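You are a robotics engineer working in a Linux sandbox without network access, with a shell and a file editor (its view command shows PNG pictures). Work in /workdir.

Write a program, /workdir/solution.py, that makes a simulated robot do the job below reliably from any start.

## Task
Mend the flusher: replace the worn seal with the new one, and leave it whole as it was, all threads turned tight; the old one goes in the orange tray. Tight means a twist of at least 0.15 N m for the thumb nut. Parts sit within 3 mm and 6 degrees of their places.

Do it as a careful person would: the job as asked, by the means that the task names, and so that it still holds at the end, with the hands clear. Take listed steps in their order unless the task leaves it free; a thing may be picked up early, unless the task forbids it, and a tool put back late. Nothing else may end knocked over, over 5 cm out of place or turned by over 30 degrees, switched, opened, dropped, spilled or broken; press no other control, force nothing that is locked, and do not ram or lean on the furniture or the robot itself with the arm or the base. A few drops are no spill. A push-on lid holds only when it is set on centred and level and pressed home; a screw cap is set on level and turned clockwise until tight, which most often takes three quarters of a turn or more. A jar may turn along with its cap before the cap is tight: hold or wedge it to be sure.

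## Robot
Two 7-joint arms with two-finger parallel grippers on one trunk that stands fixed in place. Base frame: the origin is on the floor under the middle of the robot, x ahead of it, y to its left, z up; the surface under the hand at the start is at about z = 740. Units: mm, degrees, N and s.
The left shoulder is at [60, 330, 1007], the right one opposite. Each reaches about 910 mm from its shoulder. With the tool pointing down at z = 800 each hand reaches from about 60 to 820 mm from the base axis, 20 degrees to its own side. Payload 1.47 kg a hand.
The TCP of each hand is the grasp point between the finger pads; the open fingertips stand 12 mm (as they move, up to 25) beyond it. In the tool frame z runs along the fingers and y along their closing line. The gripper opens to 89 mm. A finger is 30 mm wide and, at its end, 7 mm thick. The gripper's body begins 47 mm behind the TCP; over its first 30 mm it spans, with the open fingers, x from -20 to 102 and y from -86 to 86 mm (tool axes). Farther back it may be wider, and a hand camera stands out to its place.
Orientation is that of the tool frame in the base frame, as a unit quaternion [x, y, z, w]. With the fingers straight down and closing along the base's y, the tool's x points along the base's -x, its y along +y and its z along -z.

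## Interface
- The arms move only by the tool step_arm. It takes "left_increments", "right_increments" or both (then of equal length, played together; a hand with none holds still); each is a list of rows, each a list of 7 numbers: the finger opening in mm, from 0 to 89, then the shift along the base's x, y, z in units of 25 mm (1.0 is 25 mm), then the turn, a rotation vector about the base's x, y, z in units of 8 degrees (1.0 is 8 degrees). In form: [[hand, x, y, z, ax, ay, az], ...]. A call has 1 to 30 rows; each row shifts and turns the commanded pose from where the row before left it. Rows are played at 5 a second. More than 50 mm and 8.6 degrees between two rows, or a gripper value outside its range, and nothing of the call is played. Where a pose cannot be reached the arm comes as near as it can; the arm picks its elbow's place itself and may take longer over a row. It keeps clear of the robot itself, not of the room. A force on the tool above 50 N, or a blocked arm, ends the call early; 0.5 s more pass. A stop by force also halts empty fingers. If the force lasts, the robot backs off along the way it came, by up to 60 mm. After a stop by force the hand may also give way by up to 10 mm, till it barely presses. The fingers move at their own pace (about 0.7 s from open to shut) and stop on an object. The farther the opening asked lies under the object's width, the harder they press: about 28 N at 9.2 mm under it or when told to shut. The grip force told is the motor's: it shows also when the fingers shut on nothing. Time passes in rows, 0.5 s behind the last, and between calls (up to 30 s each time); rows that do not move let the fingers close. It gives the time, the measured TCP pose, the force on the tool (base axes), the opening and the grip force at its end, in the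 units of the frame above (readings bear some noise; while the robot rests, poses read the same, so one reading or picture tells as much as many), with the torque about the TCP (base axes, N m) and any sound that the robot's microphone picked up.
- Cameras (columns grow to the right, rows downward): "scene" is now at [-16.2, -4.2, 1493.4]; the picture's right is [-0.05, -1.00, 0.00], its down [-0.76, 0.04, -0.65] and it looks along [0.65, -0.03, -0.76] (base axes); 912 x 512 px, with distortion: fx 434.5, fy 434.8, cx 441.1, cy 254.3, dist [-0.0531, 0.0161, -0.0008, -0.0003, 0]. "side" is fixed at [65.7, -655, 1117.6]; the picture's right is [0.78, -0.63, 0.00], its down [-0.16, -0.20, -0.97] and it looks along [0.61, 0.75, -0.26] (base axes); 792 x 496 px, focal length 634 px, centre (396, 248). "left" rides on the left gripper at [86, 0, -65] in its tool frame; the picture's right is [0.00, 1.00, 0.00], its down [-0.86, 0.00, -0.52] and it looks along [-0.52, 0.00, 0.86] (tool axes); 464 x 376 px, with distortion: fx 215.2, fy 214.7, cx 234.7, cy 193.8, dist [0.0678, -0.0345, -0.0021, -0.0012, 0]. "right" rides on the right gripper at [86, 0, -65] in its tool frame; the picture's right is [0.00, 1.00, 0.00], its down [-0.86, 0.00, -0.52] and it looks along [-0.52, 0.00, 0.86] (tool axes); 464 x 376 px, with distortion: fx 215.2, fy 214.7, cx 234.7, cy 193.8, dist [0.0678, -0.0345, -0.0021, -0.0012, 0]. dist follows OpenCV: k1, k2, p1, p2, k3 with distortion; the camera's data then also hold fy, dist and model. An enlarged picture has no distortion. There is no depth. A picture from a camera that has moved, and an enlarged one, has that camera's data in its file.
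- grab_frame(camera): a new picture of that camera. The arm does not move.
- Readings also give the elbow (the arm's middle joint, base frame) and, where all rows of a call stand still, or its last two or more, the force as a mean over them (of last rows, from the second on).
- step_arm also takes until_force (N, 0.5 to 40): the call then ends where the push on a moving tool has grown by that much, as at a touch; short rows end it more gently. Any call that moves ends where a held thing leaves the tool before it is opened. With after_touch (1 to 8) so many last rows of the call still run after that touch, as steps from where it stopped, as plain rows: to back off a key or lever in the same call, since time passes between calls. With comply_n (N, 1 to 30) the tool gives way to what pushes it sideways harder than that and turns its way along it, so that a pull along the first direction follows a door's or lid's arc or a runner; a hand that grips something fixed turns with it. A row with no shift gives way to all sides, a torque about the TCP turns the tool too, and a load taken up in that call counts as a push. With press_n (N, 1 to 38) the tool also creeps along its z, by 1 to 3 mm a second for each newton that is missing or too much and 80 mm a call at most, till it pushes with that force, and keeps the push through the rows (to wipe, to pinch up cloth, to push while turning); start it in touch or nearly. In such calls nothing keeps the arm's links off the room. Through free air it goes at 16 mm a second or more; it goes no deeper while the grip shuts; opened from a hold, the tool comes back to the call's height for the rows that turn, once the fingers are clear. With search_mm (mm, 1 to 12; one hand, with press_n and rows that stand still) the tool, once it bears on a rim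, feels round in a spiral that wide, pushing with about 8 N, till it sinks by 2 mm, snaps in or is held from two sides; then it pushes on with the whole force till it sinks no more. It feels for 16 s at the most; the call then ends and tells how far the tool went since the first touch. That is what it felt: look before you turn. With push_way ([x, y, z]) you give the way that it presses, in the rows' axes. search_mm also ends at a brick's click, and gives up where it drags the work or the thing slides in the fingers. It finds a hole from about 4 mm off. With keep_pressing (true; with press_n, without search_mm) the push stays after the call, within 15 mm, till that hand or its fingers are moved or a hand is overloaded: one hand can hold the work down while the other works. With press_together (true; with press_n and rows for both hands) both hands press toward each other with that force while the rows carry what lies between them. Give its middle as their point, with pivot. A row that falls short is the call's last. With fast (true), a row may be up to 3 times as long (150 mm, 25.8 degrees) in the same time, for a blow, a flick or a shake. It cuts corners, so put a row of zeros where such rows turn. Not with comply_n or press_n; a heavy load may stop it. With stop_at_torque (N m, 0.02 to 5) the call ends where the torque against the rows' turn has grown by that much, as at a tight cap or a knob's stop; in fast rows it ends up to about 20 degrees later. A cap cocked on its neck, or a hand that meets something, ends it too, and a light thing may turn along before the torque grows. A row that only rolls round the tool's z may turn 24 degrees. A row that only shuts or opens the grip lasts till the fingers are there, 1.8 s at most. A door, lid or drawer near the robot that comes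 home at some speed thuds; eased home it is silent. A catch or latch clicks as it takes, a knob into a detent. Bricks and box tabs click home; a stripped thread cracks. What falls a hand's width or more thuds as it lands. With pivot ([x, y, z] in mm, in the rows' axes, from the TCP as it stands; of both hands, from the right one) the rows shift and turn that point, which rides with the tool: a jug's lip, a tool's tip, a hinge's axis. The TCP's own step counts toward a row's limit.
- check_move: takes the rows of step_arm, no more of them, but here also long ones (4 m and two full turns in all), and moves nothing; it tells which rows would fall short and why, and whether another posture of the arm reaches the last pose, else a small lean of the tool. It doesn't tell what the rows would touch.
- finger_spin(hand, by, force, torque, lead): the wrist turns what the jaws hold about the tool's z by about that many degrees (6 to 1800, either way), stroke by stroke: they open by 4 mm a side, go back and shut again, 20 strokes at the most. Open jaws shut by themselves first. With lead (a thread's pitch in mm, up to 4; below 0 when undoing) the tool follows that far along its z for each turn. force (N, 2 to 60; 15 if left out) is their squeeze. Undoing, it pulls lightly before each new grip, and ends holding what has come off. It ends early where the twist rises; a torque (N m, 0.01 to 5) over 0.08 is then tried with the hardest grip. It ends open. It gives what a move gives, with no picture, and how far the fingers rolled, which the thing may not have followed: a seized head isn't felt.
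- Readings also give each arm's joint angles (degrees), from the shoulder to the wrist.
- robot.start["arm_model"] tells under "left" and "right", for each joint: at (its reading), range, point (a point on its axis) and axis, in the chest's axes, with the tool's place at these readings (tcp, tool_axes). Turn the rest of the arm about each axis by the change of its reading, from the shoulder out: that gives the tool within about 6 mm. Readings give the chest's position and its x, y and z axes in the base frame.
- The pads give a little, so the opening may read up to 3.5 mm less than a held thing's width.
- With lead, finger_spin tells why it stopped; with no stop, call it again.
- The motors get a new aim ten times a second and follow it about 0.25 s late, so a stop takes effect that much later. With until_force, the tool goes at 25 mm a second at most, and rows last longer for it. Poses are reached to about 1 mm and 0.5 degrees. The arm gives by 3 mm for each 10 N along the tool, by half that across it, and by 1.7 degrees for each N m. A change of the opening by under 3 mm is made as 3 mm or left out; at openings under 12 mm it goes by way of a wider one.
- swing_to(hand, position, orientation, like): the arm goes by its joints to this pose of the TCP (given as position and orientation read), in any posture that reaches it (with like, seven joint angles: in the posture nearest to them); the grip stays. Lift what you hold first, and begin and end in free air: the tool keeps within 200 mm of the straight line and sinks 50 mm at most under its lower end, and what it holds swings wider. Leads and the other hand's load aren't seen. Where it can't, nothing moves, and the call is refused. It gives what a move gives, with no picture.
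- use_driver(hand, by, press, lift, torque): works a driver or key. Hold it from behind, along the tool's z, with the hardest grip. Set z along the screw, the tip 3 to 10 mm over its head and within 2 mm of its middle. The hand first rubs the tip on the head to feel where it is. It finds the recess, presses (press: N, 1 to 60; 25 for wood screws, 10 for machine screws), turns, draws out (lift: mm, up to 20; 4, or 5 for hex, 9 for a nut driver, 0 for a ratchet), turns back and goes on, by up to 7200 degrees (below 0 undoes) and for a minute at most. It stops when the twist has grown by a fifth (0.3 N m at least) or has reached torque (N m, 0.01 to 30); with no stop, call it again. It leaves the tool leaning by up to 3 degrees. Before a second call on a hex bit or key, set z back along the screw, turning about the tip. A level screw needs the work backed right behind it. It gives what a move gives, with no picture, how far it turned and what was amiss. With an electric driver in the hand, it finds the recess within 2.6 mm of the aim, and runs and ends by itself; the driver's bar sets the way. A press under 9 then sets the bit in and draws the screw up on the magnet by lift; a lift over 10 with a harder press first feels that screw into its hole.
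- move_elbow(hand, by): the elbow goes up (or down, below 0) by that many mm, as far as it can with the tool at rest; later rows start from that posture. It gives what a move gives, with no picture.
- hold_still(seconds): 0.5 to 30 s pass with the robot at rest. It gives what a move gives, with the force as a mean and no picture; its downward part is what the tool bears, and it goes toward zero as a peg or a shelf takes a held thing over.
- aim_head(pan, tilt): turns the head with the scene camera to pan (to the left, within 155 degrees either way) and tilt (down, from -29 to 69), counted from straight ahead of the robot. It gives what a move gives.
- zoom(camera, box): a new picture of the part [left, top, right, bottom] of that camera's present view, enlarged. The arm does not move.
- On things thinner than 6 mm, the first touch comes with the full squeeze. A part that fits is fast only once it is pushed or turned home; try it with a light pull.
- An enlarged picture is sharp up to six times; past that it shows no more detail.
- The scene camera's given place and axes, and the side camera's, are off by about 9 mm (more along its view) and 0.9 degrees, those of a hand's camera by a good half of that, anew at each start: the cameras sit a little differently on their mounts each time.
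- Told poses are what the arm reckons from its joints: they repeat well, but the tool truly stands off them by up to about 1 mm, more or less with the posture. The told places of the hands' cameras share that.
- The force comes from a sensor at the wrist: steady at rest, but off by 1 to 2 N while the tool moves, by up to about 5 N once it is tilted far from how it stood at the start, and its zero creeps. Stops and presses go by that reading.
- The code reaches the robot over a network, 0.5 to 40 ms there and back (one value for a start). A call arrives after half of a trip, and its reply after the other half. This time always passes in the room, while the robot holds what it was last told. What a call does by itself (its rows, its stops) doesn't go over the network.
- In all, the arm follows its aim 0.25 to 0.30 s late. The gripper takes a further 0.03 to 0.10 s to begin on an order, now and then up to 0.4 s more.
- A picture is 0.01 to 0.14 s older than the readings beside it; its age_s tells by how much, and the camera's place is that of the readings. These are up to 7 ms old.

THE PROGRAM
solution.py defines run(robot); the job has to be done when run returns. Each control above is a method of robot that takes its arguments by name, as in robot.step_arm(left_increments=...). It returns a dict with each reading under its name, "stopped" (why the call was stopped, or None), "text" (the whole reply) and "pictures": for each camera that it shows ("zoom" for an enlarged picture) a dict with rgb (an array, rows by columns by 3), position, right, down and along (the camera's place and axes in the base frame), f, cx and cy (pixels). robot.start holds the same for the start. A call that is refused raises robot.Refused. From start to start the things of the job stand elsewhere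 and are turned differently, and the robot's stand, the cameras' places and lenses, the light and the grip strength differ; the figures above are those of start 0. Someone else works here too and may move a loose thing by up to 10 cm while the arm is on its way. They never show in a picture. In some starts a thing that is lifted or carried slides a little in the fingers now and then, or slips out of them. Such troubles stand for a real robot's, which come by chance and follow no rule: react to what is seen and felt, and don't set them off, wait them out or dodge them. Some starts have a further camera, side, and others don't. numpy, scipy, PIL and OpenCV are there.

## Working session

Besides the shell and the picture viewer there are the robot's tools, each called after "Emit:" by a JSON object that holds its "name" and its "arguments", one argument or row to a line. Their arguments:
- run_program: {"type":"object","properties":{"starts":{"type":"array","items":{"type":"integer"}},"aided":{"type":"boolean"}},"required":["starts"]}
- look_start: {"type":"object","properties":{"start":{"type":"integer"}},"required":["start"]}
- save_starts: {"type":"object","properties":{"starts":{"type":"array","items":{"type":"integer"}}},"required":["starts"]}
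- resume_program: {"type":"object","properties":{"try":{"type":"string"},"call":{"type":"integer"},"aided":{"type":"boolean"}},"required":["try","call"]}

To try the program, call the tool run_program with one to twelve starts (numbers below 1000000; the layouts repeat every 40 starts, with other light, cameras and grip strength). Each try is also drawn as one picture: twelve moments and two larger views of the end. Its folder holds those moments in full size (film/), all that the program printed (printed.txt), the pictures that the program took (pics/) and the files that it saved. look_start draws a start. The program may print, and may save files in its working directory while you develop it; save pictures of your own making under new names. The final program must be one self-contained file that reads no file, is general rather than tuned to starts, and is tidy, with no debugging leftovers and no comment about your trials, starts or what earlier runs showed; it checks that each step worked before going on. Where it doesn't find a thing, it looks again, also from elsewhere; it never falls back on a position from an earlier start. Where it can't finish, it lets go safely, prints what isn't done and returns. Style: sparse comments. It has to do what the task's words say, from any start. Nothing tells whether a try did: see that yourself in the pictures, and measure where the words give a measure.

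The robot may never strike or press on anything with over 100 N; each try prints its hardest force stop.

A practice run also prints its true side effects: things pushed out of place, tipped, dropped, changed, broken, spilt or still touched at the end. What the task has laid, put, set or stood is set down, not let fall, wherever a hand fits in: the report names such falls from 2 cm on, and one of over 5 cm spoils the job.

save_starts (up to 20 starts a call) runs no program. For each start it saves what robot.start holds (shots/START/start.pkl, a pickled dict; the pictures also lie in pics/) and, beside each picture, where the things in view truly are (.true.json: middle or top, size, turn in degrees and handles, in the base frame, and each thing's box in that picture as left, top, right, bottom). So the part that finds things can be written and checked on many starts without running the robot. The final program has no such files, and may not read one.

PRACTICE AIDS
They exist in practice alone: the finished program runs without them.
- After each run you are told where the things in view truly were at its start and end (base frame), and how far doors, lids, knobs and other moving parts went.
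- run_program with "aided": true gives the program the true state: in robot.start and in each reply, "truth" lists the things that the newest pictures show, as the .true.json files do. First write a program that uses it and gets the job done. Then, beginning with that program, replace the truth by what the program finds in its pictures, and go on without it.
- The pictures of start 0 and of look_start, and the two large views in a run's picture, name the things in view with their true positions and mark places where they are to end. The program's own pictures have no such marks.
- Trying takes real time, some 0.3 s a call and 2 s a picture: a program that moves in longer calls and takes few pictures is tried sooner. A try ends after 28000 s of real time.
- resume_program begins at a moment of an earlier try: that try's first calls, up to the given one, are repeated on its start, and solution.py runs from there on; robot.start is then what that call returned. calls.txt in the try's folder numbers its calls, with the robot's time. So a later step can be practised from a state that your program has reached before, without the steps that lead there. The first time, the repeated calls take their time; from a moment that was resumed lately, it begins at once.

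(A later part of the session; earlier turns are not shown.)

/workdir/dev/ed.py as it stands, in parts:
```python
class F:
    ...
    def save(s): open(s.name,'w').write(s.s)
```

Emit:
{"name": "run_program", "arguments": {
  "starts": [340,341,342,343,344,345,346,347,348,349,350,351]
}}

```text
start 340: the program ran to its end; ended at 964 s after 450 calls; force stops 0; side effects: none; picture: runs/059_start340/film.png
truly, at the start (base frame, mm): valve seat middle [696.0, 130.0, 813.0], turned -56.0 degrees; new seal middle [690.0, 357.0, 757.0], turned -85.0 degrees; lift tube middle [696.0, 130.0, 823.0], turned -56.0 degrees; valve cage middle [696.0, 130.0, 816.0], turned -56.0 degrees; thumb nut middle [696.0, 130.0, 864.0], turned -56.0 degrees; rod cap middle [696.0, 130.0, 884.0], turned -56.0 degrees; worn seal middle [696.0, 130.0, 793.0], turned -56.0 degrees; orange tray top [647.0, -239.0, 744.0], turned -75.0 degrees
truly, at the end (base frame, mm): valve seat middle [696.0, 131.0, 813.0], turned -56.0 degrees; new seal middle [696.0, 131.0, 793.0], turned -104.0 degrees; lift tube middle [696.0, 131.0, 823.0], turned -57.0 degrees; valve cage middle [696.0, 131.0, 816.0], turned -52.0 degrees; thumb nut middle [696.0, 131.0, 864.0], turned -64.0 degrees; rod cap middle [696.0, 131.0, 884.0], turned -55.0 degrees; worn seal middle [648.0, -236.0, 747.0], turned -80.0 degrees; orange tray top [647.0, -239.0, 744.0], turned -75.0 degrees
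The thumb nut is tight at 0.31 N m.

start 341: the program ran to its end; ended at 967 s after 464 calls; force stops 0; side effects: none; picture: runs/059_start341/film.png
truly, at the start (base frame, mm): valve seat middle [611.0, 263.0, 813.0], turned -126.0 degrees; new seal middle [641.0, 426.0, 757.0], turned -83.0 degrees; valve cage middle [611.0, 263.0, 816.0], turned -126.0 degrees; thumb nut middle [611.0, 263.0, 864.0], turned -126.0 degrees; rod cap middle [611.0, 263.0, 884.0], turned -126.0 degrees; worn seal middle [611.0, 263.0, 793.0], turned -126.0 degrees; orange tray top [642.0, -152.0, 744.0], turned -114.0 degrees; scrap tray middle [642.0, -152.0, 752.0], turned -114.0 degrees
truly, at the end (base frame, mm): valve seat middle [610.0, 262.0, 813.0], turned -128.0 degrees; new seal middle [610.0, 262.0, 793.0], turned -102.0 degrees; valve cage middle [610.0, 263.0, 816.0], turned -129.0 degrees; thumb nut middle [610.0, 262.0, 864.0], turned -133.0 degrees; rod cap middle [610.0, 262.0, 884.0], turned -125.0 degrees; worn seal middle [641.0, -151.0, 747.0], turned -160.0 degrees; orange tray top [642.0, -152.0, 744.0], turned -114.0 degrees
The thumb nut is tight at 0.32 N m.

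start 342: the program ran to its end; ended at 996 s after 479 calls; force stops 0; side effects: none; picture: runs/059_start342/film.png
truly, at the start (base frame, mm): valve seat middle [707.0, 188.0, 813.0], turned -131.0 degrees; new seal middle [716.0, 431.0, 757.0], turned -89.0 degrees; valve cage middle [707.0, 188.0, 816.0], turned -131.0 degrees; thumb nut middle [707.0, 188.0, 864.0], turned -131.0 degrees; rod cap middle [707.0, 188.0, 884.0], turned -131.0 degrees; worn seal middle [707.0, 188.0, 793.0], turned -131.0 degrees; orange tray top [710.0, -184.0, 744.0], turned -115.0 degrees
truly, at the end (base frame, mm): valve seat middle [707.0, 188.0, 813.0], turned -131.0 degrees; new seal middle [707.0, 189.0, 793.0], turned -112.0 degrees; valve cage middle [708.0, 188.0, 816.0], turned -124.0 degrees; thumb nut middle [707.0, 188.0, 864.0], turned -138.0 degrees; rod cap middle [707.0, 188.0, 884.0], turned -130.0 degrees; worn seal middle [710.0, -184.0, 747.0], turned -158.0 degrees; orange tray top [711.0, -184.0, 744.0], turned -115.0 degrees
Trying again: the valve cage isn't where it was.
The thumb nut is tight at 0.36 N m.

start 343: the program ran to its end; ended at 985 s after 483 calls; force stops 0; side effects: none; picture: runs/059_start343/film.png
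truly, at the start (base frame, mm): valve seat middle [580.0, 225.0, 813.0], turned -106.0 degrees; new seal middle [660.0, 351.0, 757.0], turned -112.0 degrees; valve cage middle [580.0, 225.0, 816.0], turned -106.0 degrees; thumb nut middle [580.0, 225.0, 864.0], turned -106.0 degrees; rod cap middle [580.0, 225.0, 884.0], turned -106.0 degrees; worn seal middle [580.0, 225.0, 793.0], turned -106.0 degrees; orange tray top [697.0, -246.0, 744.0], turned -88.0 degrees
truly, at the end (base frame, mm): valve seat middle [580.0, 224.0, 813.0], turned -107.0 degrees; new seal middle [580.0, 225.0, 793.0], turned -106.0 degrees; valve cage middle [581.0, 224.0, 816.0], turned -107.0 degrees; thumb nut middle [580.0, 224.0, 864.0], turned -102.0 degrees; rod cap middle [580.0, 224.0, 884.0], turned -107.0 degrees; worn seal middle [698.0, -245.0, 747.0], turned -145.0 degrees; orange tray top [698.0, -246.0, 744.0], turned -88.0 degrees
The thumb nut is tight at 0.30 N m.

start 344: the program ran to its end; ended at 956 s after 462 calls; force stops 0; side effects: none; picture: runs/059_start344/film.png
truly, at the start (base frame, mm): valve seat middle [484.0, 371.0, 813.0], turned -115.0 degrees; new seal middle [615.0, 490.0, 757.0], turned -75.0 degrees; valve cage middle [484.0, 371.0, 816.0], turned -115.0 degrees; thumb nut middle [484.0, 371.0, 864.0], turned -115.0 degrees; rod cap middle [484.0, 371.0, 884.0], turned -115.0 degrees; worn seal middle [484.0, 371.0, 793.0], turned -115.0 degrees; orange tray top [627.0, -146.0, 744.0], turned -108.0 degrees; spares tray middle [615.0, 490.0, 749.0], turned -75.0 degrees
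truly, at the end (base frame, mm): valve seat middle [483.0, 371.0, 813.0], turned -116.0 degrees; new seal middle [483.0, 371.0, 793.0], turned -150.0 degrees; valve cage middle [484.0, 371.0, 816.0], turned -119.0 degrees; thumb nut middle [483.0, 371.0, 864.0], turned -121.0 degrees; rod cap middle [483.0, 371.0, 884.0], turned -114.0 degrees; worn seal middle [629.0, -144.0, 747.0], turned -159.0 degrees; orange tray top [628.0, -146.0, 744.0], turned -108.0 degrees
The thumb nut is tight at 0.33 N m.

start 345: the program ran to its end; ended at 983 s after 461 calls; force stops 0; side effects: none; picture: runs/059_start345/film.png
truly, at the start (base frame, mm): valve seat middle [539.0, 123.0, 813.0], turned -110.0 degrees; new seal middle [600.0, 517.0, 757.0], turned -81.0 degrees; valve cage middle [539.0, 123.0, 816.0], turned -110.0 degrees; thumb nut middle [539.0, 123.0, 864.0], turned -110.0 degrees; rod cap middle [539.0, 123.0, 884.0], turned -110.0 degrees; worn seal middle [539.0, 123.0, 793.0], turned -110.0 degrees; orange tray top [593.0, -115.0, 744.0], turned -105.0 degrees; scrap tray middle [593.0, -115.0, 752.0], turned -105.0 degrees
truly, at the end (base frame, mm): valve seat middle [539.0, 122.0, 813.0], turned -116.0 degrees; new seal middle [539.0, 122.0, 793.0], turned -131.0 degrees; valve cage middle [539.0, 123.0, 816.0], turned -116.0 degrees; thumb nut middle [539.0, 122.0, 864.0], turned -117.0 degrees; rod cap middle [539.0, 122.0, 884.0], turned -109.0 degrees; worn seal middle [593.0, -113.0, 747.0], turned -105.0 degrees; orange tray top [593.0, -115.0, 744.0], turned -105.0 degrees
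Trying again: the lift tube isn't in the hand.
The thumb nut is tight at 0.34 N m.

start 346: the program ran to its end; ended at 943 s after 462 calls; force stops 0; side effects: none; picture: runs/059_start346/film.png
truly, at the start (base frame, mm): valve seat middle [546.0, 95.0, 813.0], turned -148.0 degrees; new seal middle [805.0, 454.0, 757.0], turned -95.0 degrees; valve cage middle [546.0, 95.0, 816.0], turned -148.0 degrees; thumb nut middle [546.0, 95.0, 864.0], turned -148.0 degrees; rod cap middle [546.0, 95.0, 884.0], turned -148.0 degrees; worn seal middle [546.0, 95.0, 793.0], turned -148.0 degrees; orange tray top [728.0, -170.0, 744.0], turned -71.0 degrees
truly, at the end (base frame, mm): valve seat middle [545.0, 95.0, 813.0], turned -148.0 degrees; new seal middle [545.0, 95.0, 793.0], turned -132.0 degrees; valve cage middle [545.0, 96.0, 816.0], turned -148.0 degrees; thumb nut middle [545.0, 95.0, 864.0], turned -152.0 degrees; rod cap middle [545.0, 95.0, 884.0], turned -147.0 degrees; worn seal middle [728.0, -169.0, 747.0], turned -157.0 degrees; orange tray top [728.0, -171.0, 744.0], turned -71.0 degrees
truly, parts that move: green mailer front wall turns from 90 (shut) to 0 (open) degrees: 0 at the start, 0 to 0 on the way, 0 at the end
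The thumb nut is tight at 0.31 N m.

start 347: the program ran to its end; ended at 995 s after 470 calls; force stops 0; side effects: none; picture: runs/059_start347/film.png
truly, at the start (base frame, mm): valve seat middle [677.0, 93.0, 813.0], turned -130.0 degrees; new seal middle [778.0, 331.0, 757.0], turned -97.0 degrees; valve cage middle [677.0, 93.0, 816.0], turned -130.0 degrees; thumb nut middle [677.0, 93.0, 864.0], turned -130.0 degrees; rod cap middle [677.0, 93.0, 884.0], turned -130.0 degrees; worn seal middle [677.0, 93.0, 793.0], turned -130.0 degrees; orange tray top [757.0, -232.0, 744.0], turned -68.0 degrees
truly, at the end (base frame, mm): valve seat middle [676.0, 93.0, 813.0], turned -130.0 degrees; new seal middle [677.0, 92.0, 793.0], turned -119.0 degrees; valve cage middle [677.0, 92.0, 816.0], turned -130.0 degrees; thumb nut middle [676.0, 93.0, 864.0], turned -132.0 degrees; rod cap middle [676.0, 93.0, 884.0], turned -129.0 degrees; worn seal middle [757.0, -231.0, 747.0], turned -156.0 degrees; orange tray top [758.0, -232.0, 744.0], turned -68.0 degrees
The thumb nut is tight at 0.32 N m.

start 348: the program ran to its end; ended at 976 s after 475 calls; force stops 0; side effects: none; picture: runs/059_start348/film.png
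truly, at the start (base frame, mm): valve seat middle [648.0, 140.0, 813.0], turned -59.0 degrees; new seal middle [729.0, 420.0, 757.0], turned -101.0 degrees; valve cage middle [648.0, 140.0, 816.0], turned -59.0 degrees; thumb nut middle [648.0, 140.0, 864.0], turned -59.0 degrees; rod cap middle [648.0, 140.0, 884.0], turned -59.0 degrees; worn seal middle [648.0, 140.0, 793.0], turned -59.0 degrees; orange tray top [695.0, -180.0, 744.0], turned -56.0 degrees
truly, at the end (base frame, mm): valve seat middle [647.0, 140.0, 813.0], turned -60.0 degrees; new seal middle [647.0, 139.0, 793.0], turned -126.0 degrees; valve cage middle [646.0, 139.0, 816.0], turned -52.0 degrees; thumb nut middle [647.0, 140.0, 864.0], turned -73.0 degrees; rod cap middle [647.0, 140.0, 884.0], turned -57.0 degrees; worn seal middle [697.0, -177.0, 747.0], turned -78.0 degrees; orange tray top [695.0, -180.0, 744.0], turned -56.0 degrees
Trying again: the new seal isn't where it was.
The thumb nut is tight at 0.34 N m.

start 349: the program ran to its end; ended at 946 s after 456 calls; force stops 0; side effects: none; picture: runs/059_start349/film.png
truly, at the start (base frame, mm): valve seat middle [720.0, 193.0, 813.0], turned -115.0 degrees; new seal middle [732.0, 377.0, 757.0], turned -96.0 degrees; valve cage middle [720.0, 193.0, 816.0], turned -115.0 degrees; thumb nut middle [720.0, 193.0, 864.0], turned -115.0 degrees; rod cap middle [720.0, 193.0, 884.0], turned -115.0 degrees; worn seal middle [720.0, 193.0, 793.0], turned -115.0 degrees; orange tray top [644.0, -188.0, 744.0], turned -92.0 degrees; scrap tray middle [644.0, -188.0, 752.0], turned -92.0 degrees
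truly, at the end (base frame, mm): valve seat middle [720.0, 193.0, 813.0], turned -119.0 degrees; new seal middle [720.0, 193.0, 793.0], turned -77.0 degrees; valve cage middle [720.0, 194.0, 816.0], turned -118.0 degrees; thumb nut middle [720.0, 193.0, 864.0], turned -137.0 degrees; rod cap middle [720.0, 193.0, 884.0], turned -116.0 degrees; worn seal middle [645.0, -186.0, 747.0], turned -147.0 degrees; orange tray top [644.0, -188.0, 744.0], turned -92.0 degrees
truly, parts that move: green mailer left front ear turns from 90 (shut) to 0 (open) degrees: -0 at the start, -0 to -0 on the way, -0 at the end; green mailer front wall turns from 90 (shut) to 0 (open) degrees: 0 at the start, 0 to 0 on the way, 0 at the end
The thumb nut is tight at 0.33 N m.

start 350: the program ran to its end; ended at 941 s after 452 calls; force stops 0; side effects: none; picture: runs/059_start350/film.png
truly, at the start (base frame, mm): valve seat middle [569.0, 357.0, 813.0], turned -136.0 degrees; new seal middle [668.0, 502.0, 757.0], turned -109.0 degrees; valve cage middle [569.0, 357.0, 816.0], turned -136.0 degrees; thumb nut middle [569.0, 357.0, 864.0], turned -136.0 degrees; rod cap middle [569.0, 357.0, 884.0], turned -136.0 degrees; worn seal middle [569.0, 357.0, 793.0], turned -136.0 degrees; orange tray top [679.0, -75.0, 744.0], turned -79.0 degrees
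truly, at the end (base frame, mm): valve seat middle [569.0, 356.0, 813.0], turned -138.0 degrees; new seal middle [568.0, 357.0, 793.0], turned -125.0 degrees; valve cage middle [569.0, 356.0, 816.0], turned -137.0 degrees; thumb nut middle [569.0, 356.0, 864.0], turned -146.0 degrees; rod cap middle [569.0, 356.0, 884.0], turned -139.0 degrees; worn seal middle [680.0, -73.0, 747.0], turned -176.0 degrees; orange tray top [679.0, -76.0, 744.0], turned -79.0 degrees
truly, parts that move: green mailer left inner wall turns from 90 (shut) to 0 (open) degrees: 0 at the start, 0 to 0 on the way, 0 at the end; green mailer left outer wall turns from 90 (shut) to 0 (open) degrees: -0 at the start, -0 to -0 on the way, -0 at the end; green mailer left front ear turns from 90 (shut) to 0 (open) degrees: -0 at the start, -0 to -0 on the way, -0 at the end; green mailer right outer wall turns from 90 (shut) to 0 (open) degrees: -0 at the start, -0 to -0 on the way, -0 at the end; green mailer right inner wall turns from 90 (shut) to 0 (open) degrees: 0 at the start, 0 to 0 on the way, 0 at the end; green mailer right front ear turns from 90 (shut) to 0 (open) degrees: -0 at the start, -0 to -0 on the way, -0 at the end; green mailer front wall turns from 90 (shut) to 0 (open) degrees: 0 at the start, 0 to 0 on the way, 0 at the end
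The thumb nut is tight at 0.31 N m.

start 351: the program ran to its end; ended at 947 s after 454 calls; force stops 0; side effects: none; picture: runs/059_start351/film.png
truly, at the start (base frame, mm): valve seat middle [577.0, 235.0, 813.0], turned -132.0 degrees; new seal middle [618.0, 457.0, 757.0], turned -89.0 degrees; lift tube middle [577.0, 235.0, 823.0], turned -132.0 degrees; valve cage middle [577.0, 235.0, 816.0], turned -132.0 degrees; thumb nut middle [577.0, 235.0, 864.0], turned -132.0 degrees; rod cap middle [577.0, 235.0, 884.0], turned -132.0 degrees; worn seal middle [577.0, 235.0, 793.0], turned -132.0 degrees; orange tray top [636.0, -116.0, 744.0], turned -57.0 degrees; spares tray middle [618.0, 457.0, 749.0], turned -89.0 degrees; scrap tray middle [636.0, -116.0, 752.0], turned -57.0 degrees
truly, at the end (base frame, mm): valve seat middle [576.0, 234.0, 813.0], turned -132.0 degrees; new seal middle [577.0, 235.0, 793.0], turned -92.0 degrees; lift tube middle [576.0, 234.0, 823.0], turned -132.0 degrees; valve cage middle [576.0, 234.0, 816.0], turned -132.0 degrees; thumb nut middle [576.0, 234.0, 864.0], turned -135.0 degrees; rod cap middle [576.0, 234.0, 884.0], turned -131.0 degrees; worn seal middle [637.0, -113.0, 747.0], turned -157.0 degrees; orange tray top [637.0, -116.0, 744.0], turned -57.0 degrees
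The thumb nut is tight at 0.34 N m.
```

View /workdir/runs/059_start345/film.png

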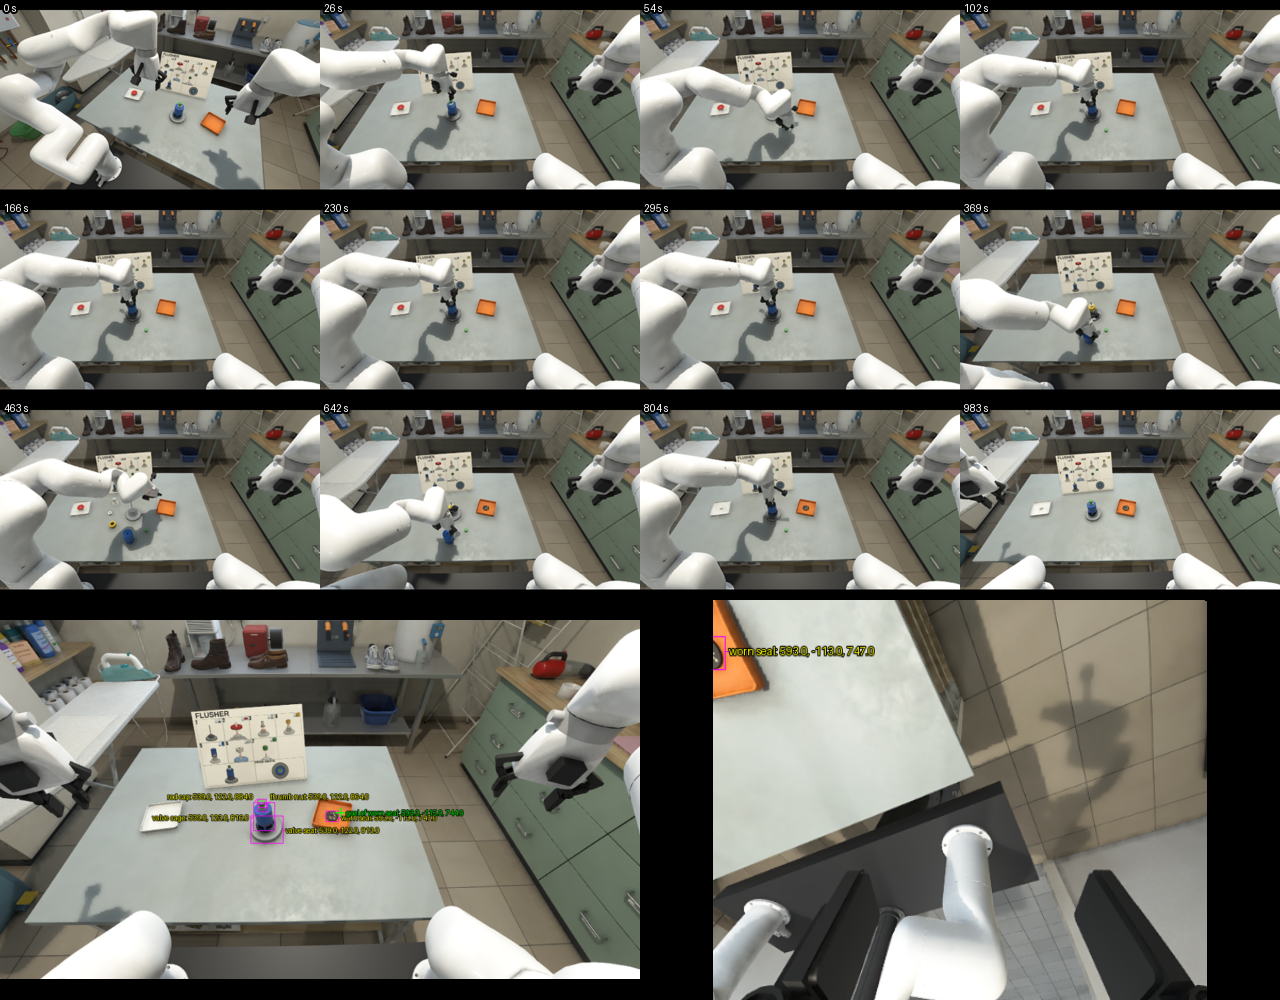

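```bash
cd /workdir/dev; cat mont.py; ls ../runs/059_start345/pics/*.png | wc -l; python3 - <<'E'
from PIL import Image,ImageDraw
import glob
fs=sorted(glob.glob('/workdir/runs/059_start345/pics/*_zoom.png'))
W,H=150,122; n=12
im=Image.new('RGB',(W*n,H*((len(fs)+n-1)//n)))
for i,f in enumerate(fs):
    t=Image.open(f).resize((W,H)); ImageDraw.Draw(t).text((2,2),f.split('/')[-1][:3],fill=(255,0,255)); im.paste(t,(i%n*W,i//n*H))
im.save('/workdir/dev/m345.png'); print(im.size)
E
```

```text
import cv2,sys,numpy as np
def mont(files,cols,w,out,labels=None):
    ims=[]
    for i,f in enumerate(files):
        im=cv2.imread(f) if isinstance(f,str) else f
        im=cv2.resize(im,(w,int(im.shape[0]*w/im.shape[1])),interpolation=cv2.INTER_AREA if w<im.shape[1] else cv2.INTER_CUBIC)
        if labels: cv2.putText(im,str(labels[i]),(5,20),0,0.6,(0,255,255),2)
        ims.append(im)
    h=max(i.shape[0] for i in ims)
    ims=[np.pad(i,((0,h-i.shape[0]),(0,0),(0,0))) for i in ims]
    while len(ims)%cols: ims.append(np.zeros_like(ims[0]))
    cv2.imwrite(out,np.vstack([np.hstack(ims[i:i+cols]) for i in range(0,len(ims),cols)]))
if __name__=='__main__':
    out,cols,w=sys.argv[1],int(sys.argv[2]),int(sys.argv[3])
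    fs=sys.argv[4:]
    mont(fs,cols,w,out,[f.split('/')[-1][:-4] for f in fs])
78
(1800, 732)
```

View /workdir/dev/m345.png

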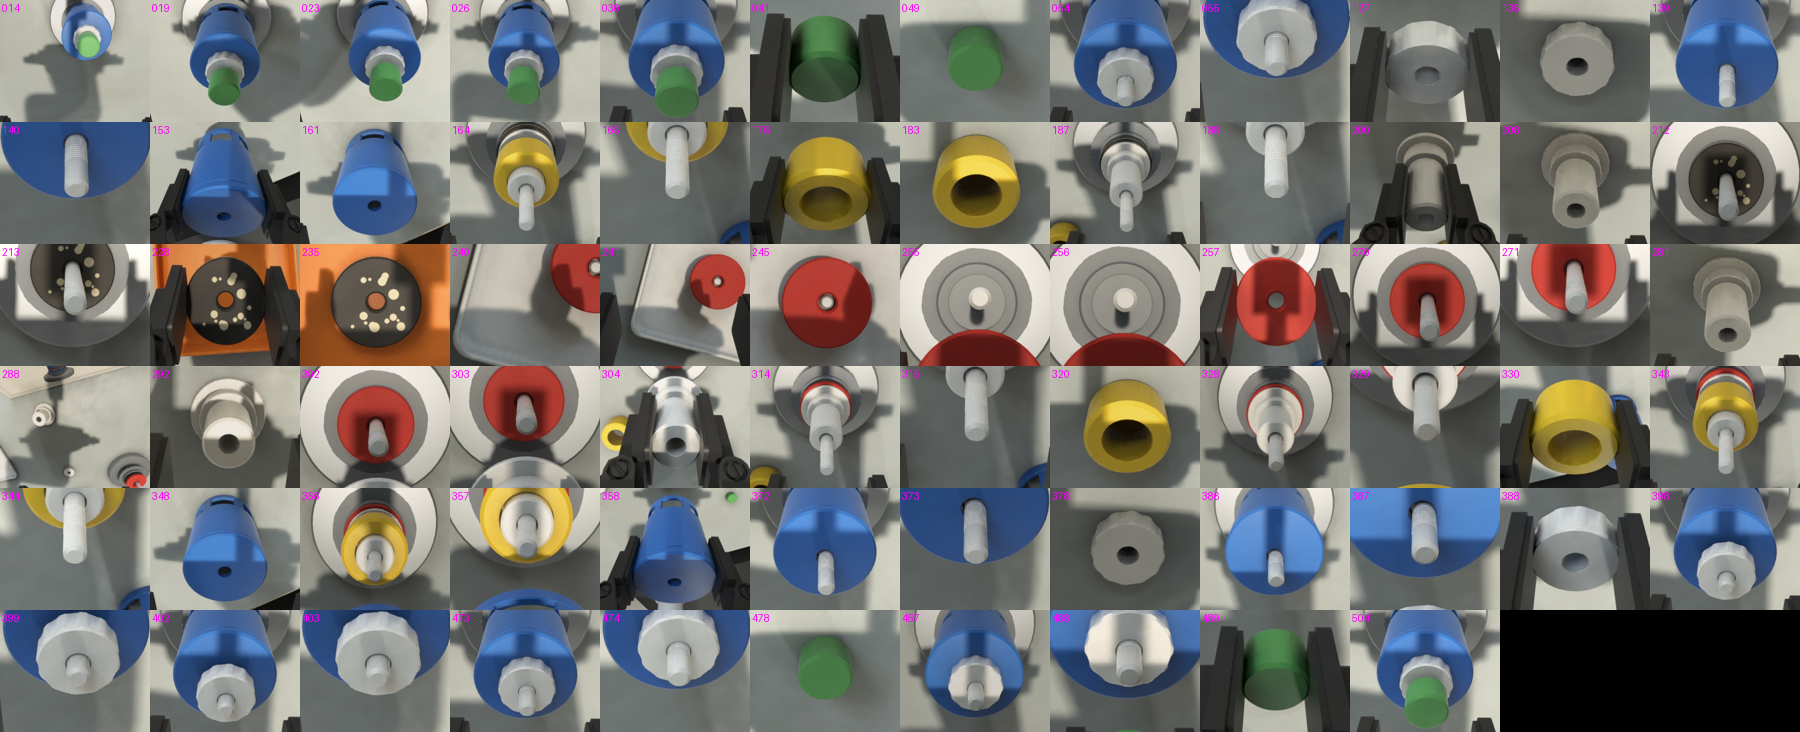

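Emit:
{"name": "run_program", "arguments": {
  "starts": [352,353,354,355,356,357,358,359,360,361,362,363]
}}

```text
start 352: the program ran to its end; ended at 925 s after 431 calls; force stops 0; side effects: none; picture: runs/060_start352/film.png
truly, at the start (base frame, mm): valve seat middle [667.0, 7.0, 813.0], turned -54.0 degrees; new seal middle [635.0, 420.0, 757.0], turned -84.0 degrees; valve cage middle [667.0, 7.0, 816.0], turned -54.0 degrees; thumb nut middle [667.0, 7.0, 864.0], turned -54.0 degrees; rod cap middle [667.0, 7.0, 884.0], turned -54.0 degrees; worn seal middle [667.0, 7.0, 793.0], turned -54.0 degrees; orange tray top [686.0, -173.0, 744.0], turned -82.0 degrees
truly, at the end (base frame, mm): valve seat middle [667.0, 7.0, 813.0], turned -54.0 degrees; new seal middle [666.0, 6.0, 793.0], turned -121.0 degrees; valve cage middle [666.0, 7.0, 816.0], turned -54.0 degrees; thumb nut middle [667.0, 7.0, 864.0], turned -55.0 degrees; rod cap middle [667.0, 7.0, 884.0], turned -56.0 degrees; worn seal middle [686.0, -170.0, 747.0], turned -45.0 degrees; orange tray top [686.0, -173.0, 744.0], turned -82.0 degrees
The thumb nut is tight at 0.33 N m.

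start 353: the program ran to its end; ended at 1061 s after 496 calls; force stops 0; side effects: none; picture: runs/060_start353/film.png
truly, at the start (base frame, mm): valve seat middle [690.0, 179.0, 813.0], turned -107.0 degrees; new seal middle [624.0, 329.0, 757.0], turned -73.0 degrees; valve cage middle [690.0, 179.0, 816.0], turned -107.0 degrees; thumb nut middle [690.0, 179.0, 864.0], turned -107.0 degrees; rod cap middle [690.0, 179.0, 884.0], turned -107.0 degrees; worn seal middle [690.0, 179.0, 793.0], turned -107.0 degrees; orange tray top [669.0, -278.0, 744.0], turned -80.0 degrees; spares tray middle [624.0, 329.0, 749.0], turned -73.0 degrees
truly, at the end (base frame, mm): valve seat middle [690.0, 179.0, 813.0], turned -107.0 degrees; new seal middle [690.0, 179.0, 793.0], turned -85.0 degrees; valve cage middle [690.0, 178.0, 816.0], turned -107.0 degrees; thumb nut middle [690.0, 179.0, 864.0], turned -101.0 degrees; rod cap middle [690.0, 179.0, 884.0], turned -108.0 degrees; worn seal middle [671.0, -276.0, 747.0], turned 167.0 degrees; orange tray top [669.0, -278.0, 744.0], turned -80.0 degrees
Trying again: the worn seal isn't in the hand.
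The thumb nut is tight at 0.30 N m.

start 354: the program ran to its end; ended at 1035 s after 493 calls; force stops 0; side effects: none; picture: runs/060_start354/film.png
truly, at the start (base frame, mm): valve seat middle [662.0, -174.0, 813.0], turned 117.0 degrees; new seal middle [633.0, -403.0, 757.0], turned 84.0 degrees; valve cage middle [662.0, -174.0, 816.0], turned 117.0 degrees; thumb nut middle [662.0, -174.0, 864.0], turned 117.0 degrees; rod cap middle [662.0, -174.0, 884.0], turned 117.0 degrees; worn seal middle [662.0, -174.0, 793.0], turned 117.0 degrees; orange tray top [627.0, 151.0, 744.0], turned 116.0 degrees; flusher leaflet middle [422.0, -182.0, 873.0], turned 92.0 degrees; scrap tray middle [627.0, 151.0, 752.0], turned 116.0 degrees
truly, at the end (base frame, mm): valve seat middle [662.0, -174.0, 813.0], turned 117.0 degrees; new seal middle [662.0, -174.0, 793.0], turned 100.0 degrees; lift tube middle [662.0, -174.0, 823.0], turned 116.0 degrees; valve cage middle [661.0, -173.0, 816.0], turned 116.0 degrees; thumb nut middle [662.0, -174.0, 864.0], turned 109.0 degrees; rod cap middle [662.0, -174.0, 884.0], turned 119.0 degrees; worn seal middle [628.0, 154.0, 747.0], turned 123.0 degrees; orange tray top [627.0, 151.0, 744.0], turned 116.0 degrees; flusher leaflet middle [421.0, -182.0, 873.0], turned 92.0 degrees
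Trying again: something is in the hand's way.
The thumb nut is tight at 0.30 N m.

start 355: the program ran to its end; ended at 1036 s after 500 calls; force stops 0; side effects: none; picture: runs/060_start355/film.png
truly, at the start (base frame, mm): valve seat middle [664.0, -158.0, 813.0], turned 113.0 degrees; new seal middle [619.0, -388.0, 757.0], turned 74.0 degrees; valve cage middle [664.0, -158.0, 816.0], turned 113.0 degrees; thumb nut middle [664.0, -158.0, 864.0], turned 113.0 degrees; rod cap middle [664.0, -158.0, 884.0], turned 113.0 degrees; worn seal middle [664.0, -158.0, 793.0], turned 113.0 degrees; orange tray top [600.0, 199.0, 744.0], turned 77.0 degrees; flusher leaflet middle [420.0, -157.0, 873.0], turned 92.0 degrees; scrap tray middle [600.0, 199.0, 752.0], turned 77.0 degrees
truly, at the end (base frame, mm): valve seat middle [664.0, -158.0, 813.0], turned 113.0 degrees; new seal middle [665.0, -158.0, 793.0], turned 70.0 degrees; valve cage middle [665.0, -158.0, 816.0], turned 117.0 degrees; thumb nut middle [664.0, -158.0, 864.0], turned 107.0 degrees; rod cap middle [664.0, -158.0, 884.0], turned 115.0 degrees; worn seal middle [601.0, 202.0, 747.0], turned 157.0 degrees; orange tray top [601.0, 199.0, 744.0], turned 77.0 degrees; flusher leaflet middle [420.0, -157.0, 873.0], turned 92.0 degrees
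The thumb nut is tight at 0.34 N m.

start 356: the program ran to its end; ended at 940 s after 459 calls; force stops 0; side effects: none; picture: runs/060_start356/film.png
truly, at the start (base frame, mm): valve seat middle [589.0, 12.0, 813.0], turned -67.0 degrees; new seal middle [634.0, 326.0, 757.0], turned -79.0 degrees; valve cage middle [589.0, 12.0, 816.0], turned -67.0 degrees; thumb nut middle [589.0, 12.0, 864.0], turned -67.0 degrees; rod cap middle [589.0, 12.0, 884.0], turned -67.0 degrees; worn seal middle [589.0, 12.0, 793.0], turned -67.0 degrees; orange tray top [591.0, -229.0, 744.0], turned -69.0 degrees; scrap tray middle [591.0, -229.0, 752.0], turned -69.0 degrees
truly, at the end (base frame, mm): valve seat middle [589.0, 12.0, 813.0], turned -68.0 degrees; new seal middle [588.0, 12.0, 793.0], turned -109.0 degrees; valve cage middle [588.0, 12.0, 816.0], turned -67.0 degrees; thumb nut middle [589.0, 12.0, 864.0], turned -76.0 degrees; rod cap middle [589.0, 12.0, 884.0], turned -66.0 degrees; worn seal middle [593.0, -226.0, 747.0], turned -83.0 degrees; orange tray top [592.0, -229.0, 744.0], turned -69.0 degrees
The thumb nut is tight at 0.36 N m.

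start 357: the program ran to its end; ended at 1002 s after 490 calls; force stops 0; side effects: none; picture: runs/060_start357/film.png
truly, at the start (base frame, mm): valve seat middle [472.0, -101.0, 813.0], turned -127.0 degrees; new seal middle [592.0, 330.0, 757.0], turned -83.0 degrees; valve cage middle [472.0, -101.0, 816.0], turned -127.0 degrees; thumb nut middle [472.0, -101.0, 864.0], turned -127.0 degrees; rod cap middle [472.0, -101.0, 884.0], turned -127.0 degrees; worn seal middle [472.0, -101.0, 793.0], turned -127.0 degrees; orange tray top [705.0, -300.0, 744.0], turned -87.0 degrees
truly, at the end (base frame, mm): valve seat middle [471.0, -101.0, 813.0], turned -129.0 degrees; new seal middle [471.0, -101.0, 793.0], turned -131.0 degrees; valve cage middle [472.0, -101.0, 816.0], turned -128.0 degrees; thumb nut middle [471.0, -101.0, 864.0], turned -133.0 degrees; rod cap middle [471.0, -101.0, 884.0], turned -122.0 degrees; worn seal middle [706.0, -299.0, 747.0], turned -151.0 degrees; orange tray top [705.0, -300.0, 744.0], turned -87.0 degrees
The thumb nut is tight at 0.33 N m.

start 358: the program ran to its end; ended at 992 s after 484 calls; force stops 0; side effects: none; picture: runs/060_start358/film.png
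truly, at the start (base frame, mm): valve seat middle [709.0, -134.0, 813.0], turned 49.0 degrees; new seal middle [628.0, -584.0, 757.0], turned 102.0 degrees; valve cage middle [709.0, -134.0, 816.0], turned 49.0 degrees; thumb nut middle [709.0, -134.0, 864.0], turned 49.0 degrees; rod cap middle [709.0, -134.0, 884.0], turned 49.0 degrees; worn seal middle [709.0, -134.0, 793.0], turned 49.0 degrees; orange tray top [702.0, 121.0, 744.0], turned 74.0 degrees; flusher leaflet middle [435.0, -219.0, 873.0], turned 88.0 degrees
truly, at the end (base frame, mm): valve seat middle [709.0, -134.0, 813.0], turned 48.0 degrees; new seal middle [709.0, -135.0, 793.0], turned 142.0 degrees; valve cage middle [709.0, -134.0, 816.0], turned 21.0 degrees; thumb nut middle [709.0, -134.0, 864.0], turned 36.0 degrees; rod cap middle [709.0, -134.0, 884.0], turned 50.0 degrees; worn seal middle [701.0, 124.0, 747.0], turned 23.0 degrees; orange tray top [702.0, 121.0, 744.0], turned 74.0 degrees; flusher leaflet middle [435.0, -219.0, 873.0], turned 88.0 degrees
The thumb nut is tight at 0.32 N m.

start 359: the program ran to its end; ended at 988 s after 468 calls; force stops 0; side effects: none; picture: runs/060_start359/film.png
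truly, at the start (base frame, mm): valve seat middle [535.0, 81.0, 813.0], turned -83.0 degrees; new seal middle [693.0, 502.0, 757.0], turned -100.0 degrees; valve cage middle [535.0, 81.0, 816.0], turned -83.0 degrees; thumb nut middle [535.0, 81.0, 864.0], turned -83.0 degrees; rod cap middle [535.0, 81.0, 884.0], turned -83.0 degrees; worn seal middle [535.0, 81.0, 793.0], turned -83.0 degrees; orange tray top [665.0, -157.0, 744.0], turned -107.0 degrees; scrap tray middle [665.0, -157.0, 752.0], turned -107.0 degrees
truly, at the end (base frame, mm): valve seat middle [534.0, 81.0, 813.0], turned -83.0 degrees; new seal middle [535.0, 81.0, 793.0], turned -143.0 degrees; valve cage middle [535.0, 80.0, 816.0], turned -84.0 degrees; thumb nut middle [534.0, 81.0, 864.0], turned -83.0 degrees; rod cap middle [534.0, 81.0, 884.0], turned -83.0 degrees; worn seal middle [667.0, -154.0, 747.0], turned -60.0 degrees; orange tray top [665.0, -158.0, 744.0], turned -107.0 degrees
Trying again: the thumb nut isn't in the hand.
The thumb nut is tight at 0.33 N m.

start 360: the program ran to its end; ended at 948 s after 439 calls; force stops 0; side effects: none; picture: runs/060_start360/film.png
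truly, at the start (base frame, mm): valve seat middle [621.0, 203.0, 813.0], turned -110.0 degrees; new seal middle [638.0, 368.0, 757.0], turned -81.0 degrees; valve cage middle [621.0, 203.0, 816.0], turned -110.0 degrees; thumb nut middle [621.0, 203.0, 864.0], turned -110.0 degrees; rod cap middle [621.0, 203.0, 884.0], turned -110.0 degrees; worn seal middle [621.0, 203.0, 793.0], turned -110.0 degrees; orange tray top [595.0, -285.0, 744.0], turned -90.0 degrees
truly, at the end (base frame, mm): valve seat middle [621.0, 203.0, 813.0], turned -110.0 degrees; new seal middle [621.0, 203.0, 793.0], turned -97.0 degrees; valve cage middle [622.0, 203.0, 816.0], turned -112.0 degrees; thumb nut middle [621.0, 203.0, 864.0], turned -111.0 degrees; rod cap middle [621.0, 203.0, 884.0], turned -114.0 degrees; worn seal middle [596.0, -282.0, 747.0], turned -148.0 degrees; orange tray top [595.0, -285.0, 744.0], turned -90.0 degrees
The thumb nut is tight at 0.32 N m.

start 361: the program ran to its end; ended at 972 s after 452 calls; force stops 0; side effects: none; picture: runs/060_start361/film.png
truly, at the start (base frame, mm): valve seat middle [580.0, 204.0, 813.0], turned -86.0 degrees; new seal middle [621.0, 349.0, 757.0], turned -99.0 degrees; valve cage middle [580.0, 204.0, 816.0], turned -86.0 degrees; thumb nut middle [580.0, 204.0, 864.0], turned -86.0 degrees; rod cap middle [580.0, 204.0, 884.0], turned -86.0 degrees; worn seal middle [580.0, 204.0, 793.0], turned -86.0 degrees; orange tray top [597.0, -309.0, 744.0], turned -98.0 degrees
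truly, at the end (base frame, mm): valve seat middle [581.0, 204.0, 813.0], turned -86.0 degrees; new seal middle [581.0, 203.0, 793.0], turned -116.0 degrees; valve cage middle [581.0, 204.0, 816.0], turned -87.0 degrees; thumb nut middle [581.0, 204.0, 864.0], turned -90.0 degrees; rod cap middle [581.0, 204.0, 884.0], turned -86.0 degrees; worn seal middle [599.0, -305.0, 747.0], turned -121.0 degrees; orange tray top [597.0, -310.0, 744.0], turned -98.0 degrees
The thumb nut is tight at 0.30 N m.

start 362: the program ran to its end; ended at 958 s after 452 calls; force stops 0; side effects: none; picture: runs/060_start362/film.png
truly, at the start (base frame, mm): valve seat middle [513.0, 275.0, 813.0], turned -137.0 degrees; new seal middle [640.0, 441.0, 757.0], turned -93.0 degrees; valve cage middle [513.0, 275.0, 816.0], turned -137.0 degrees; thumb nut middle [513.0, 275.0, 864.0], turned -137.0 degrees; rod cap middle [513.0, 275.0, 884.0], turned -137.0 degrees; orange tray top [627.0, -190.0, 744.0], turned -98.0 degrees; spares tray middle [640.0, 441.0, 749.0], turned -93.0 degrees
truly, at the end (base frame, mm): valve seat middle [513.0, 275.0, 813.0], turned -139.0 degrees; new seal middle [513.0, 275.0, 793.0], turned -92.0 degrees; valve cage middle [514.0, 276.0, 816.0], turned -139.0 degrees; thumb nut middle [513.0, 275.0, 864.0], turned -147.0 degrees; rod cap middle [513.0, 275.0, 884.0], turned -137.0 degrees; worn seal middle [628.0, -187.0, 747.0], turned -173.0 degrees; orange tray top [627.0, -190.0, 744.0], turned -98.0 degrees
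truly, parts that move: green mailer left inner wall turns from 90 (shut) to 0 (open) degrees: 0 at the start, 0 to 0 on the way, 0 at the end; green mailer left front ear turns from 90 (shut) to 0 (open) degrees: -0 at the start, -0 to -0 on the way, -0 at the end; green mailer left outer wall turns from 90 (shut) to 0 (open) degrees: -0 at the start, -0 to -0 on the way, -0 at the end; green mailer front wall turns from 90 (shut) to 0 (open) degrees: 0 at the start, 0 to 0 on the way, 0 at the end; green mailer right outer wall turns from 90 (shut) to 0 (open) degrees: -0 at the start, -0 to -0 on the way, -0 at the end
The thumb nut is tight at 0.32 N m.

start 363: the program ran to its end; ended at 961 s after 462 calls; force stops 0; side effects: none; picture: runs/060_start363/film.png
truly, at the start (base frame, mm): valve seat middle [493.0, -13.0, 813.0], turned -128.0 degrees; new seal middle [712.0, 362.0, 757.0], turned -103.0 degrees; valve cage middle [493.0, -13.0, 816.0], turned -128.0 degrees; thumb nut middle [493.0, -13.0, 864.0], turned -128.0 degrees; rod cap middle [493.0, -13.0, 884.0], turned -128.0 degrees; worn seal middle [493.0, -13.0, 793.0], turned -128.0 degrees; orange tray top [718.0, -264.0, 744.0], turned -111.0 degrees; scrap tray middle [718.0, -264.0, 752.0], turned -111.0 degrees
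truly, at the end (base frame, mm): valve seat middle [493.0, -13.0, 813.0], turned -133.0 degrees; new seal middle [493.0, -13.0, 793.0], turned -151.0 degrees; valve cage middle [493.0, -14.0, 816.0], turned -133.0 degrees; thumb nut middle [493.0, -13.0, 864.0], turned -134.0 degrees; rod cap middle [493.0, -13.0, 884.0], turned -128.0 degrees; worn seal middle [719.0, -263.0, 747.0], turned -158.0 degrees; orange tray top [718.0, -264.0, 744.0], turned -111.0 degrees
The thumb nut is tight at 0.31 N m.
```

```bash
cd /workdir/dev; cat > sheet.py <<'E'
from PIL import Image,ImageDraw
import glob,sys
run,out=sys.argv[1:3]
fs=sorted(glob.glob(f'/workdir/runs/{run}/pics/*_zoom.png'))
W,H=150,122; n=12
im=Image.new('RGB',(W*n,H*((len(fs)+n-1)//n)))
for i,f in enumerate(fs):
    t=Image.open(f).resize((W,H)); ImageDraw.Draw(t).text((2,2),f.split('/')[-1][:3],fill=(255,0,255)); im.paste(t,(i%n*W,i//n*H))
im.save(out)
E
python3 sheet.py 060_start359 m359.png; python3 sheet.py 060_start354 m354.png; ls ../runs/060_start354; head -5 ../runs/060_start354/calls.txt; cat ../runs/060_start354/printed.txt
```

```text
calls.txt
film
film.png
pics
printed.txt
solution.py
1 0.8 s step_arm
2 4.2 s swing_to
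3 5.0 s step_arm
4 8.3 s swing_to
5 9.4 s aim_head
Trying again: something is in the hand's way.
The thumb nut is tight at 0.30 N m.
```

View /workdir/dev/m359.png

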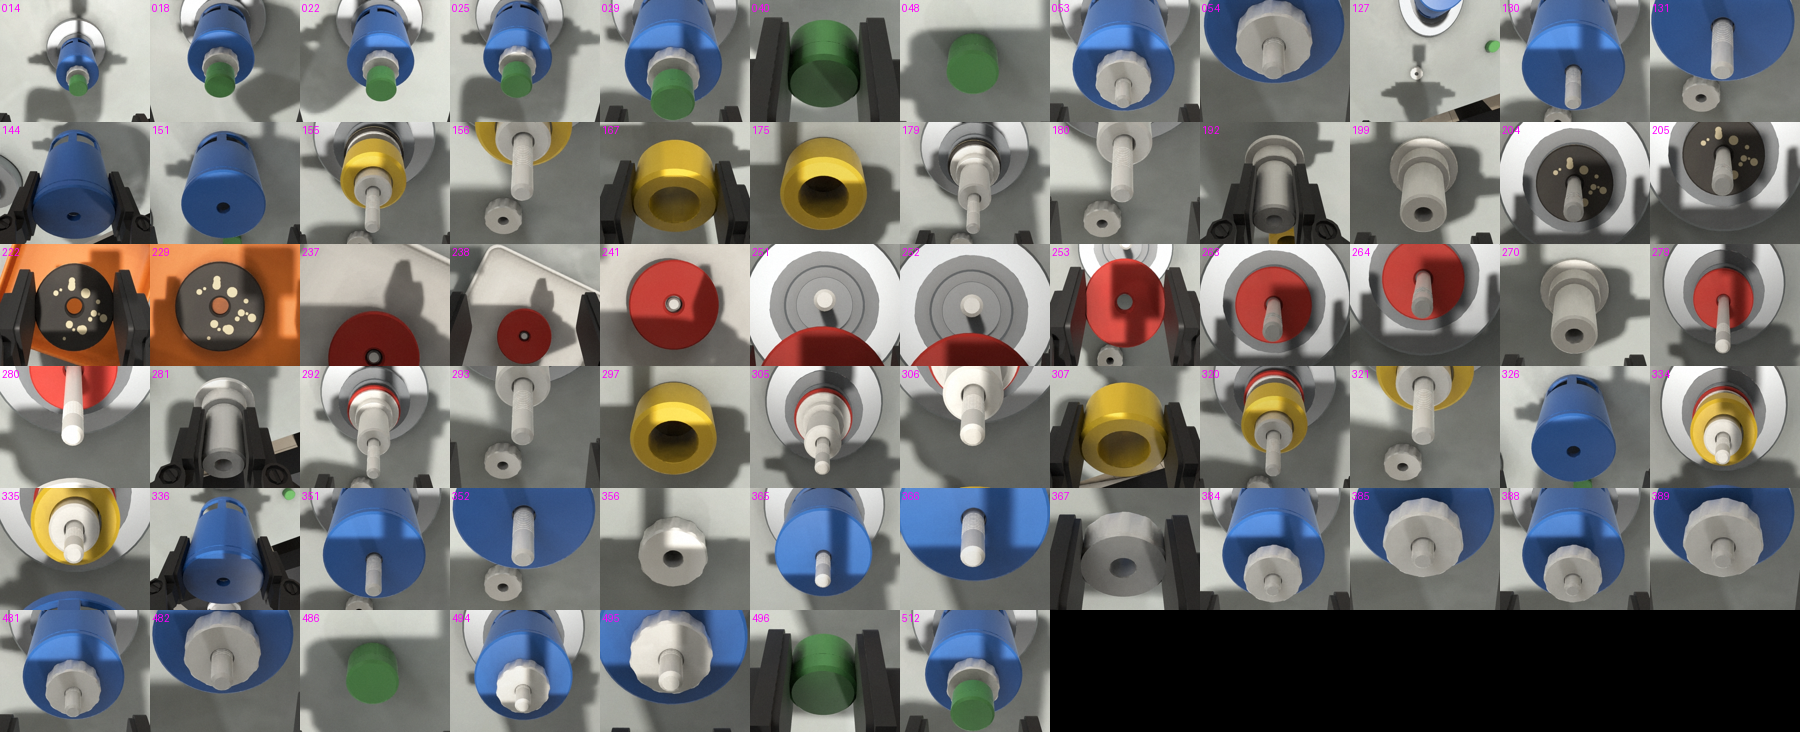

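View /workdir/runs/060_start354/film.png

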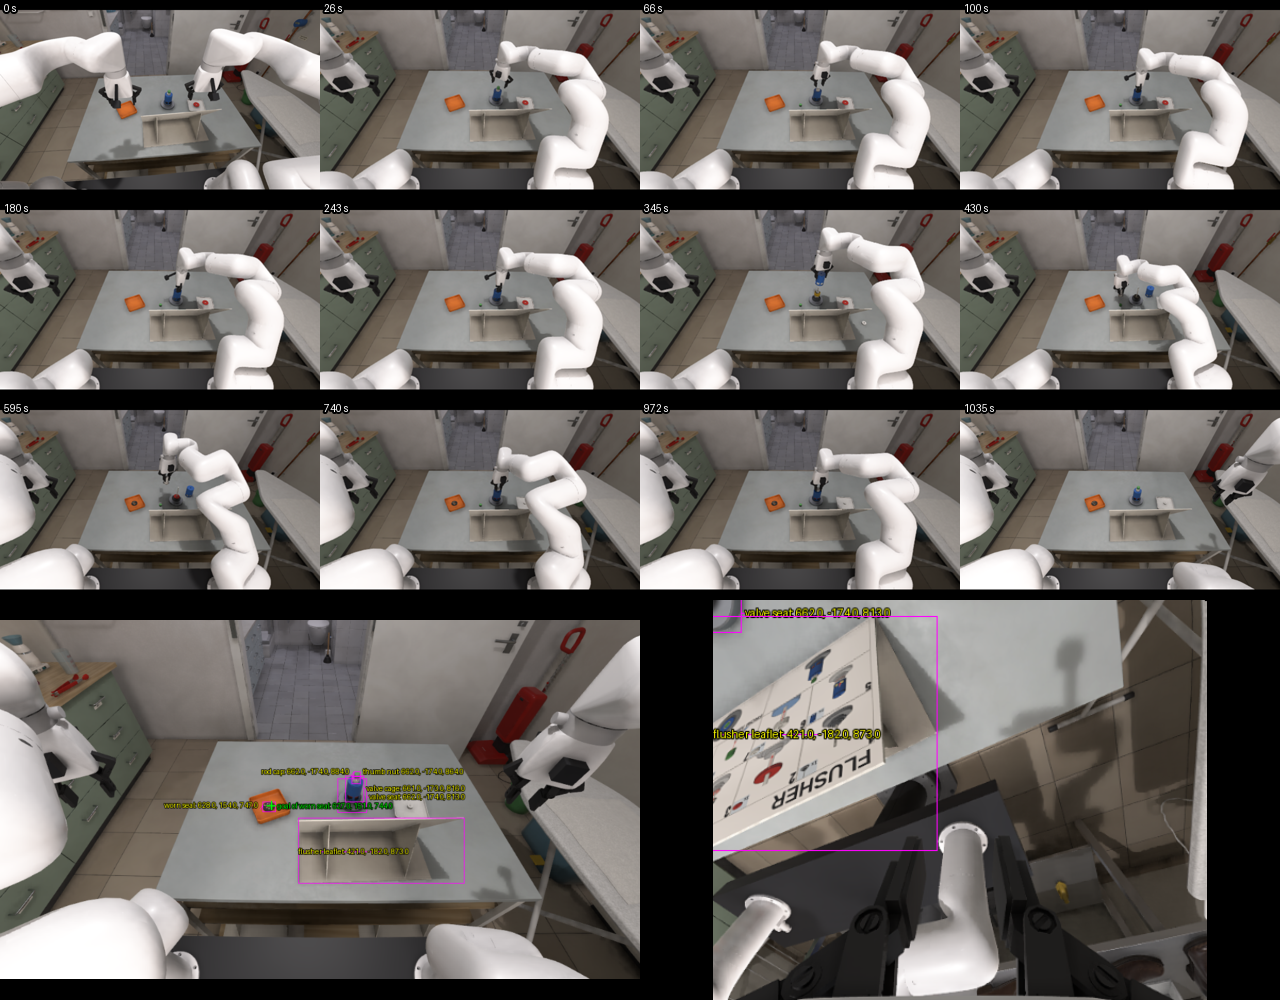

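```bash
cd /workdir/dev; python3 build.py
```

```text
1853 lines
```

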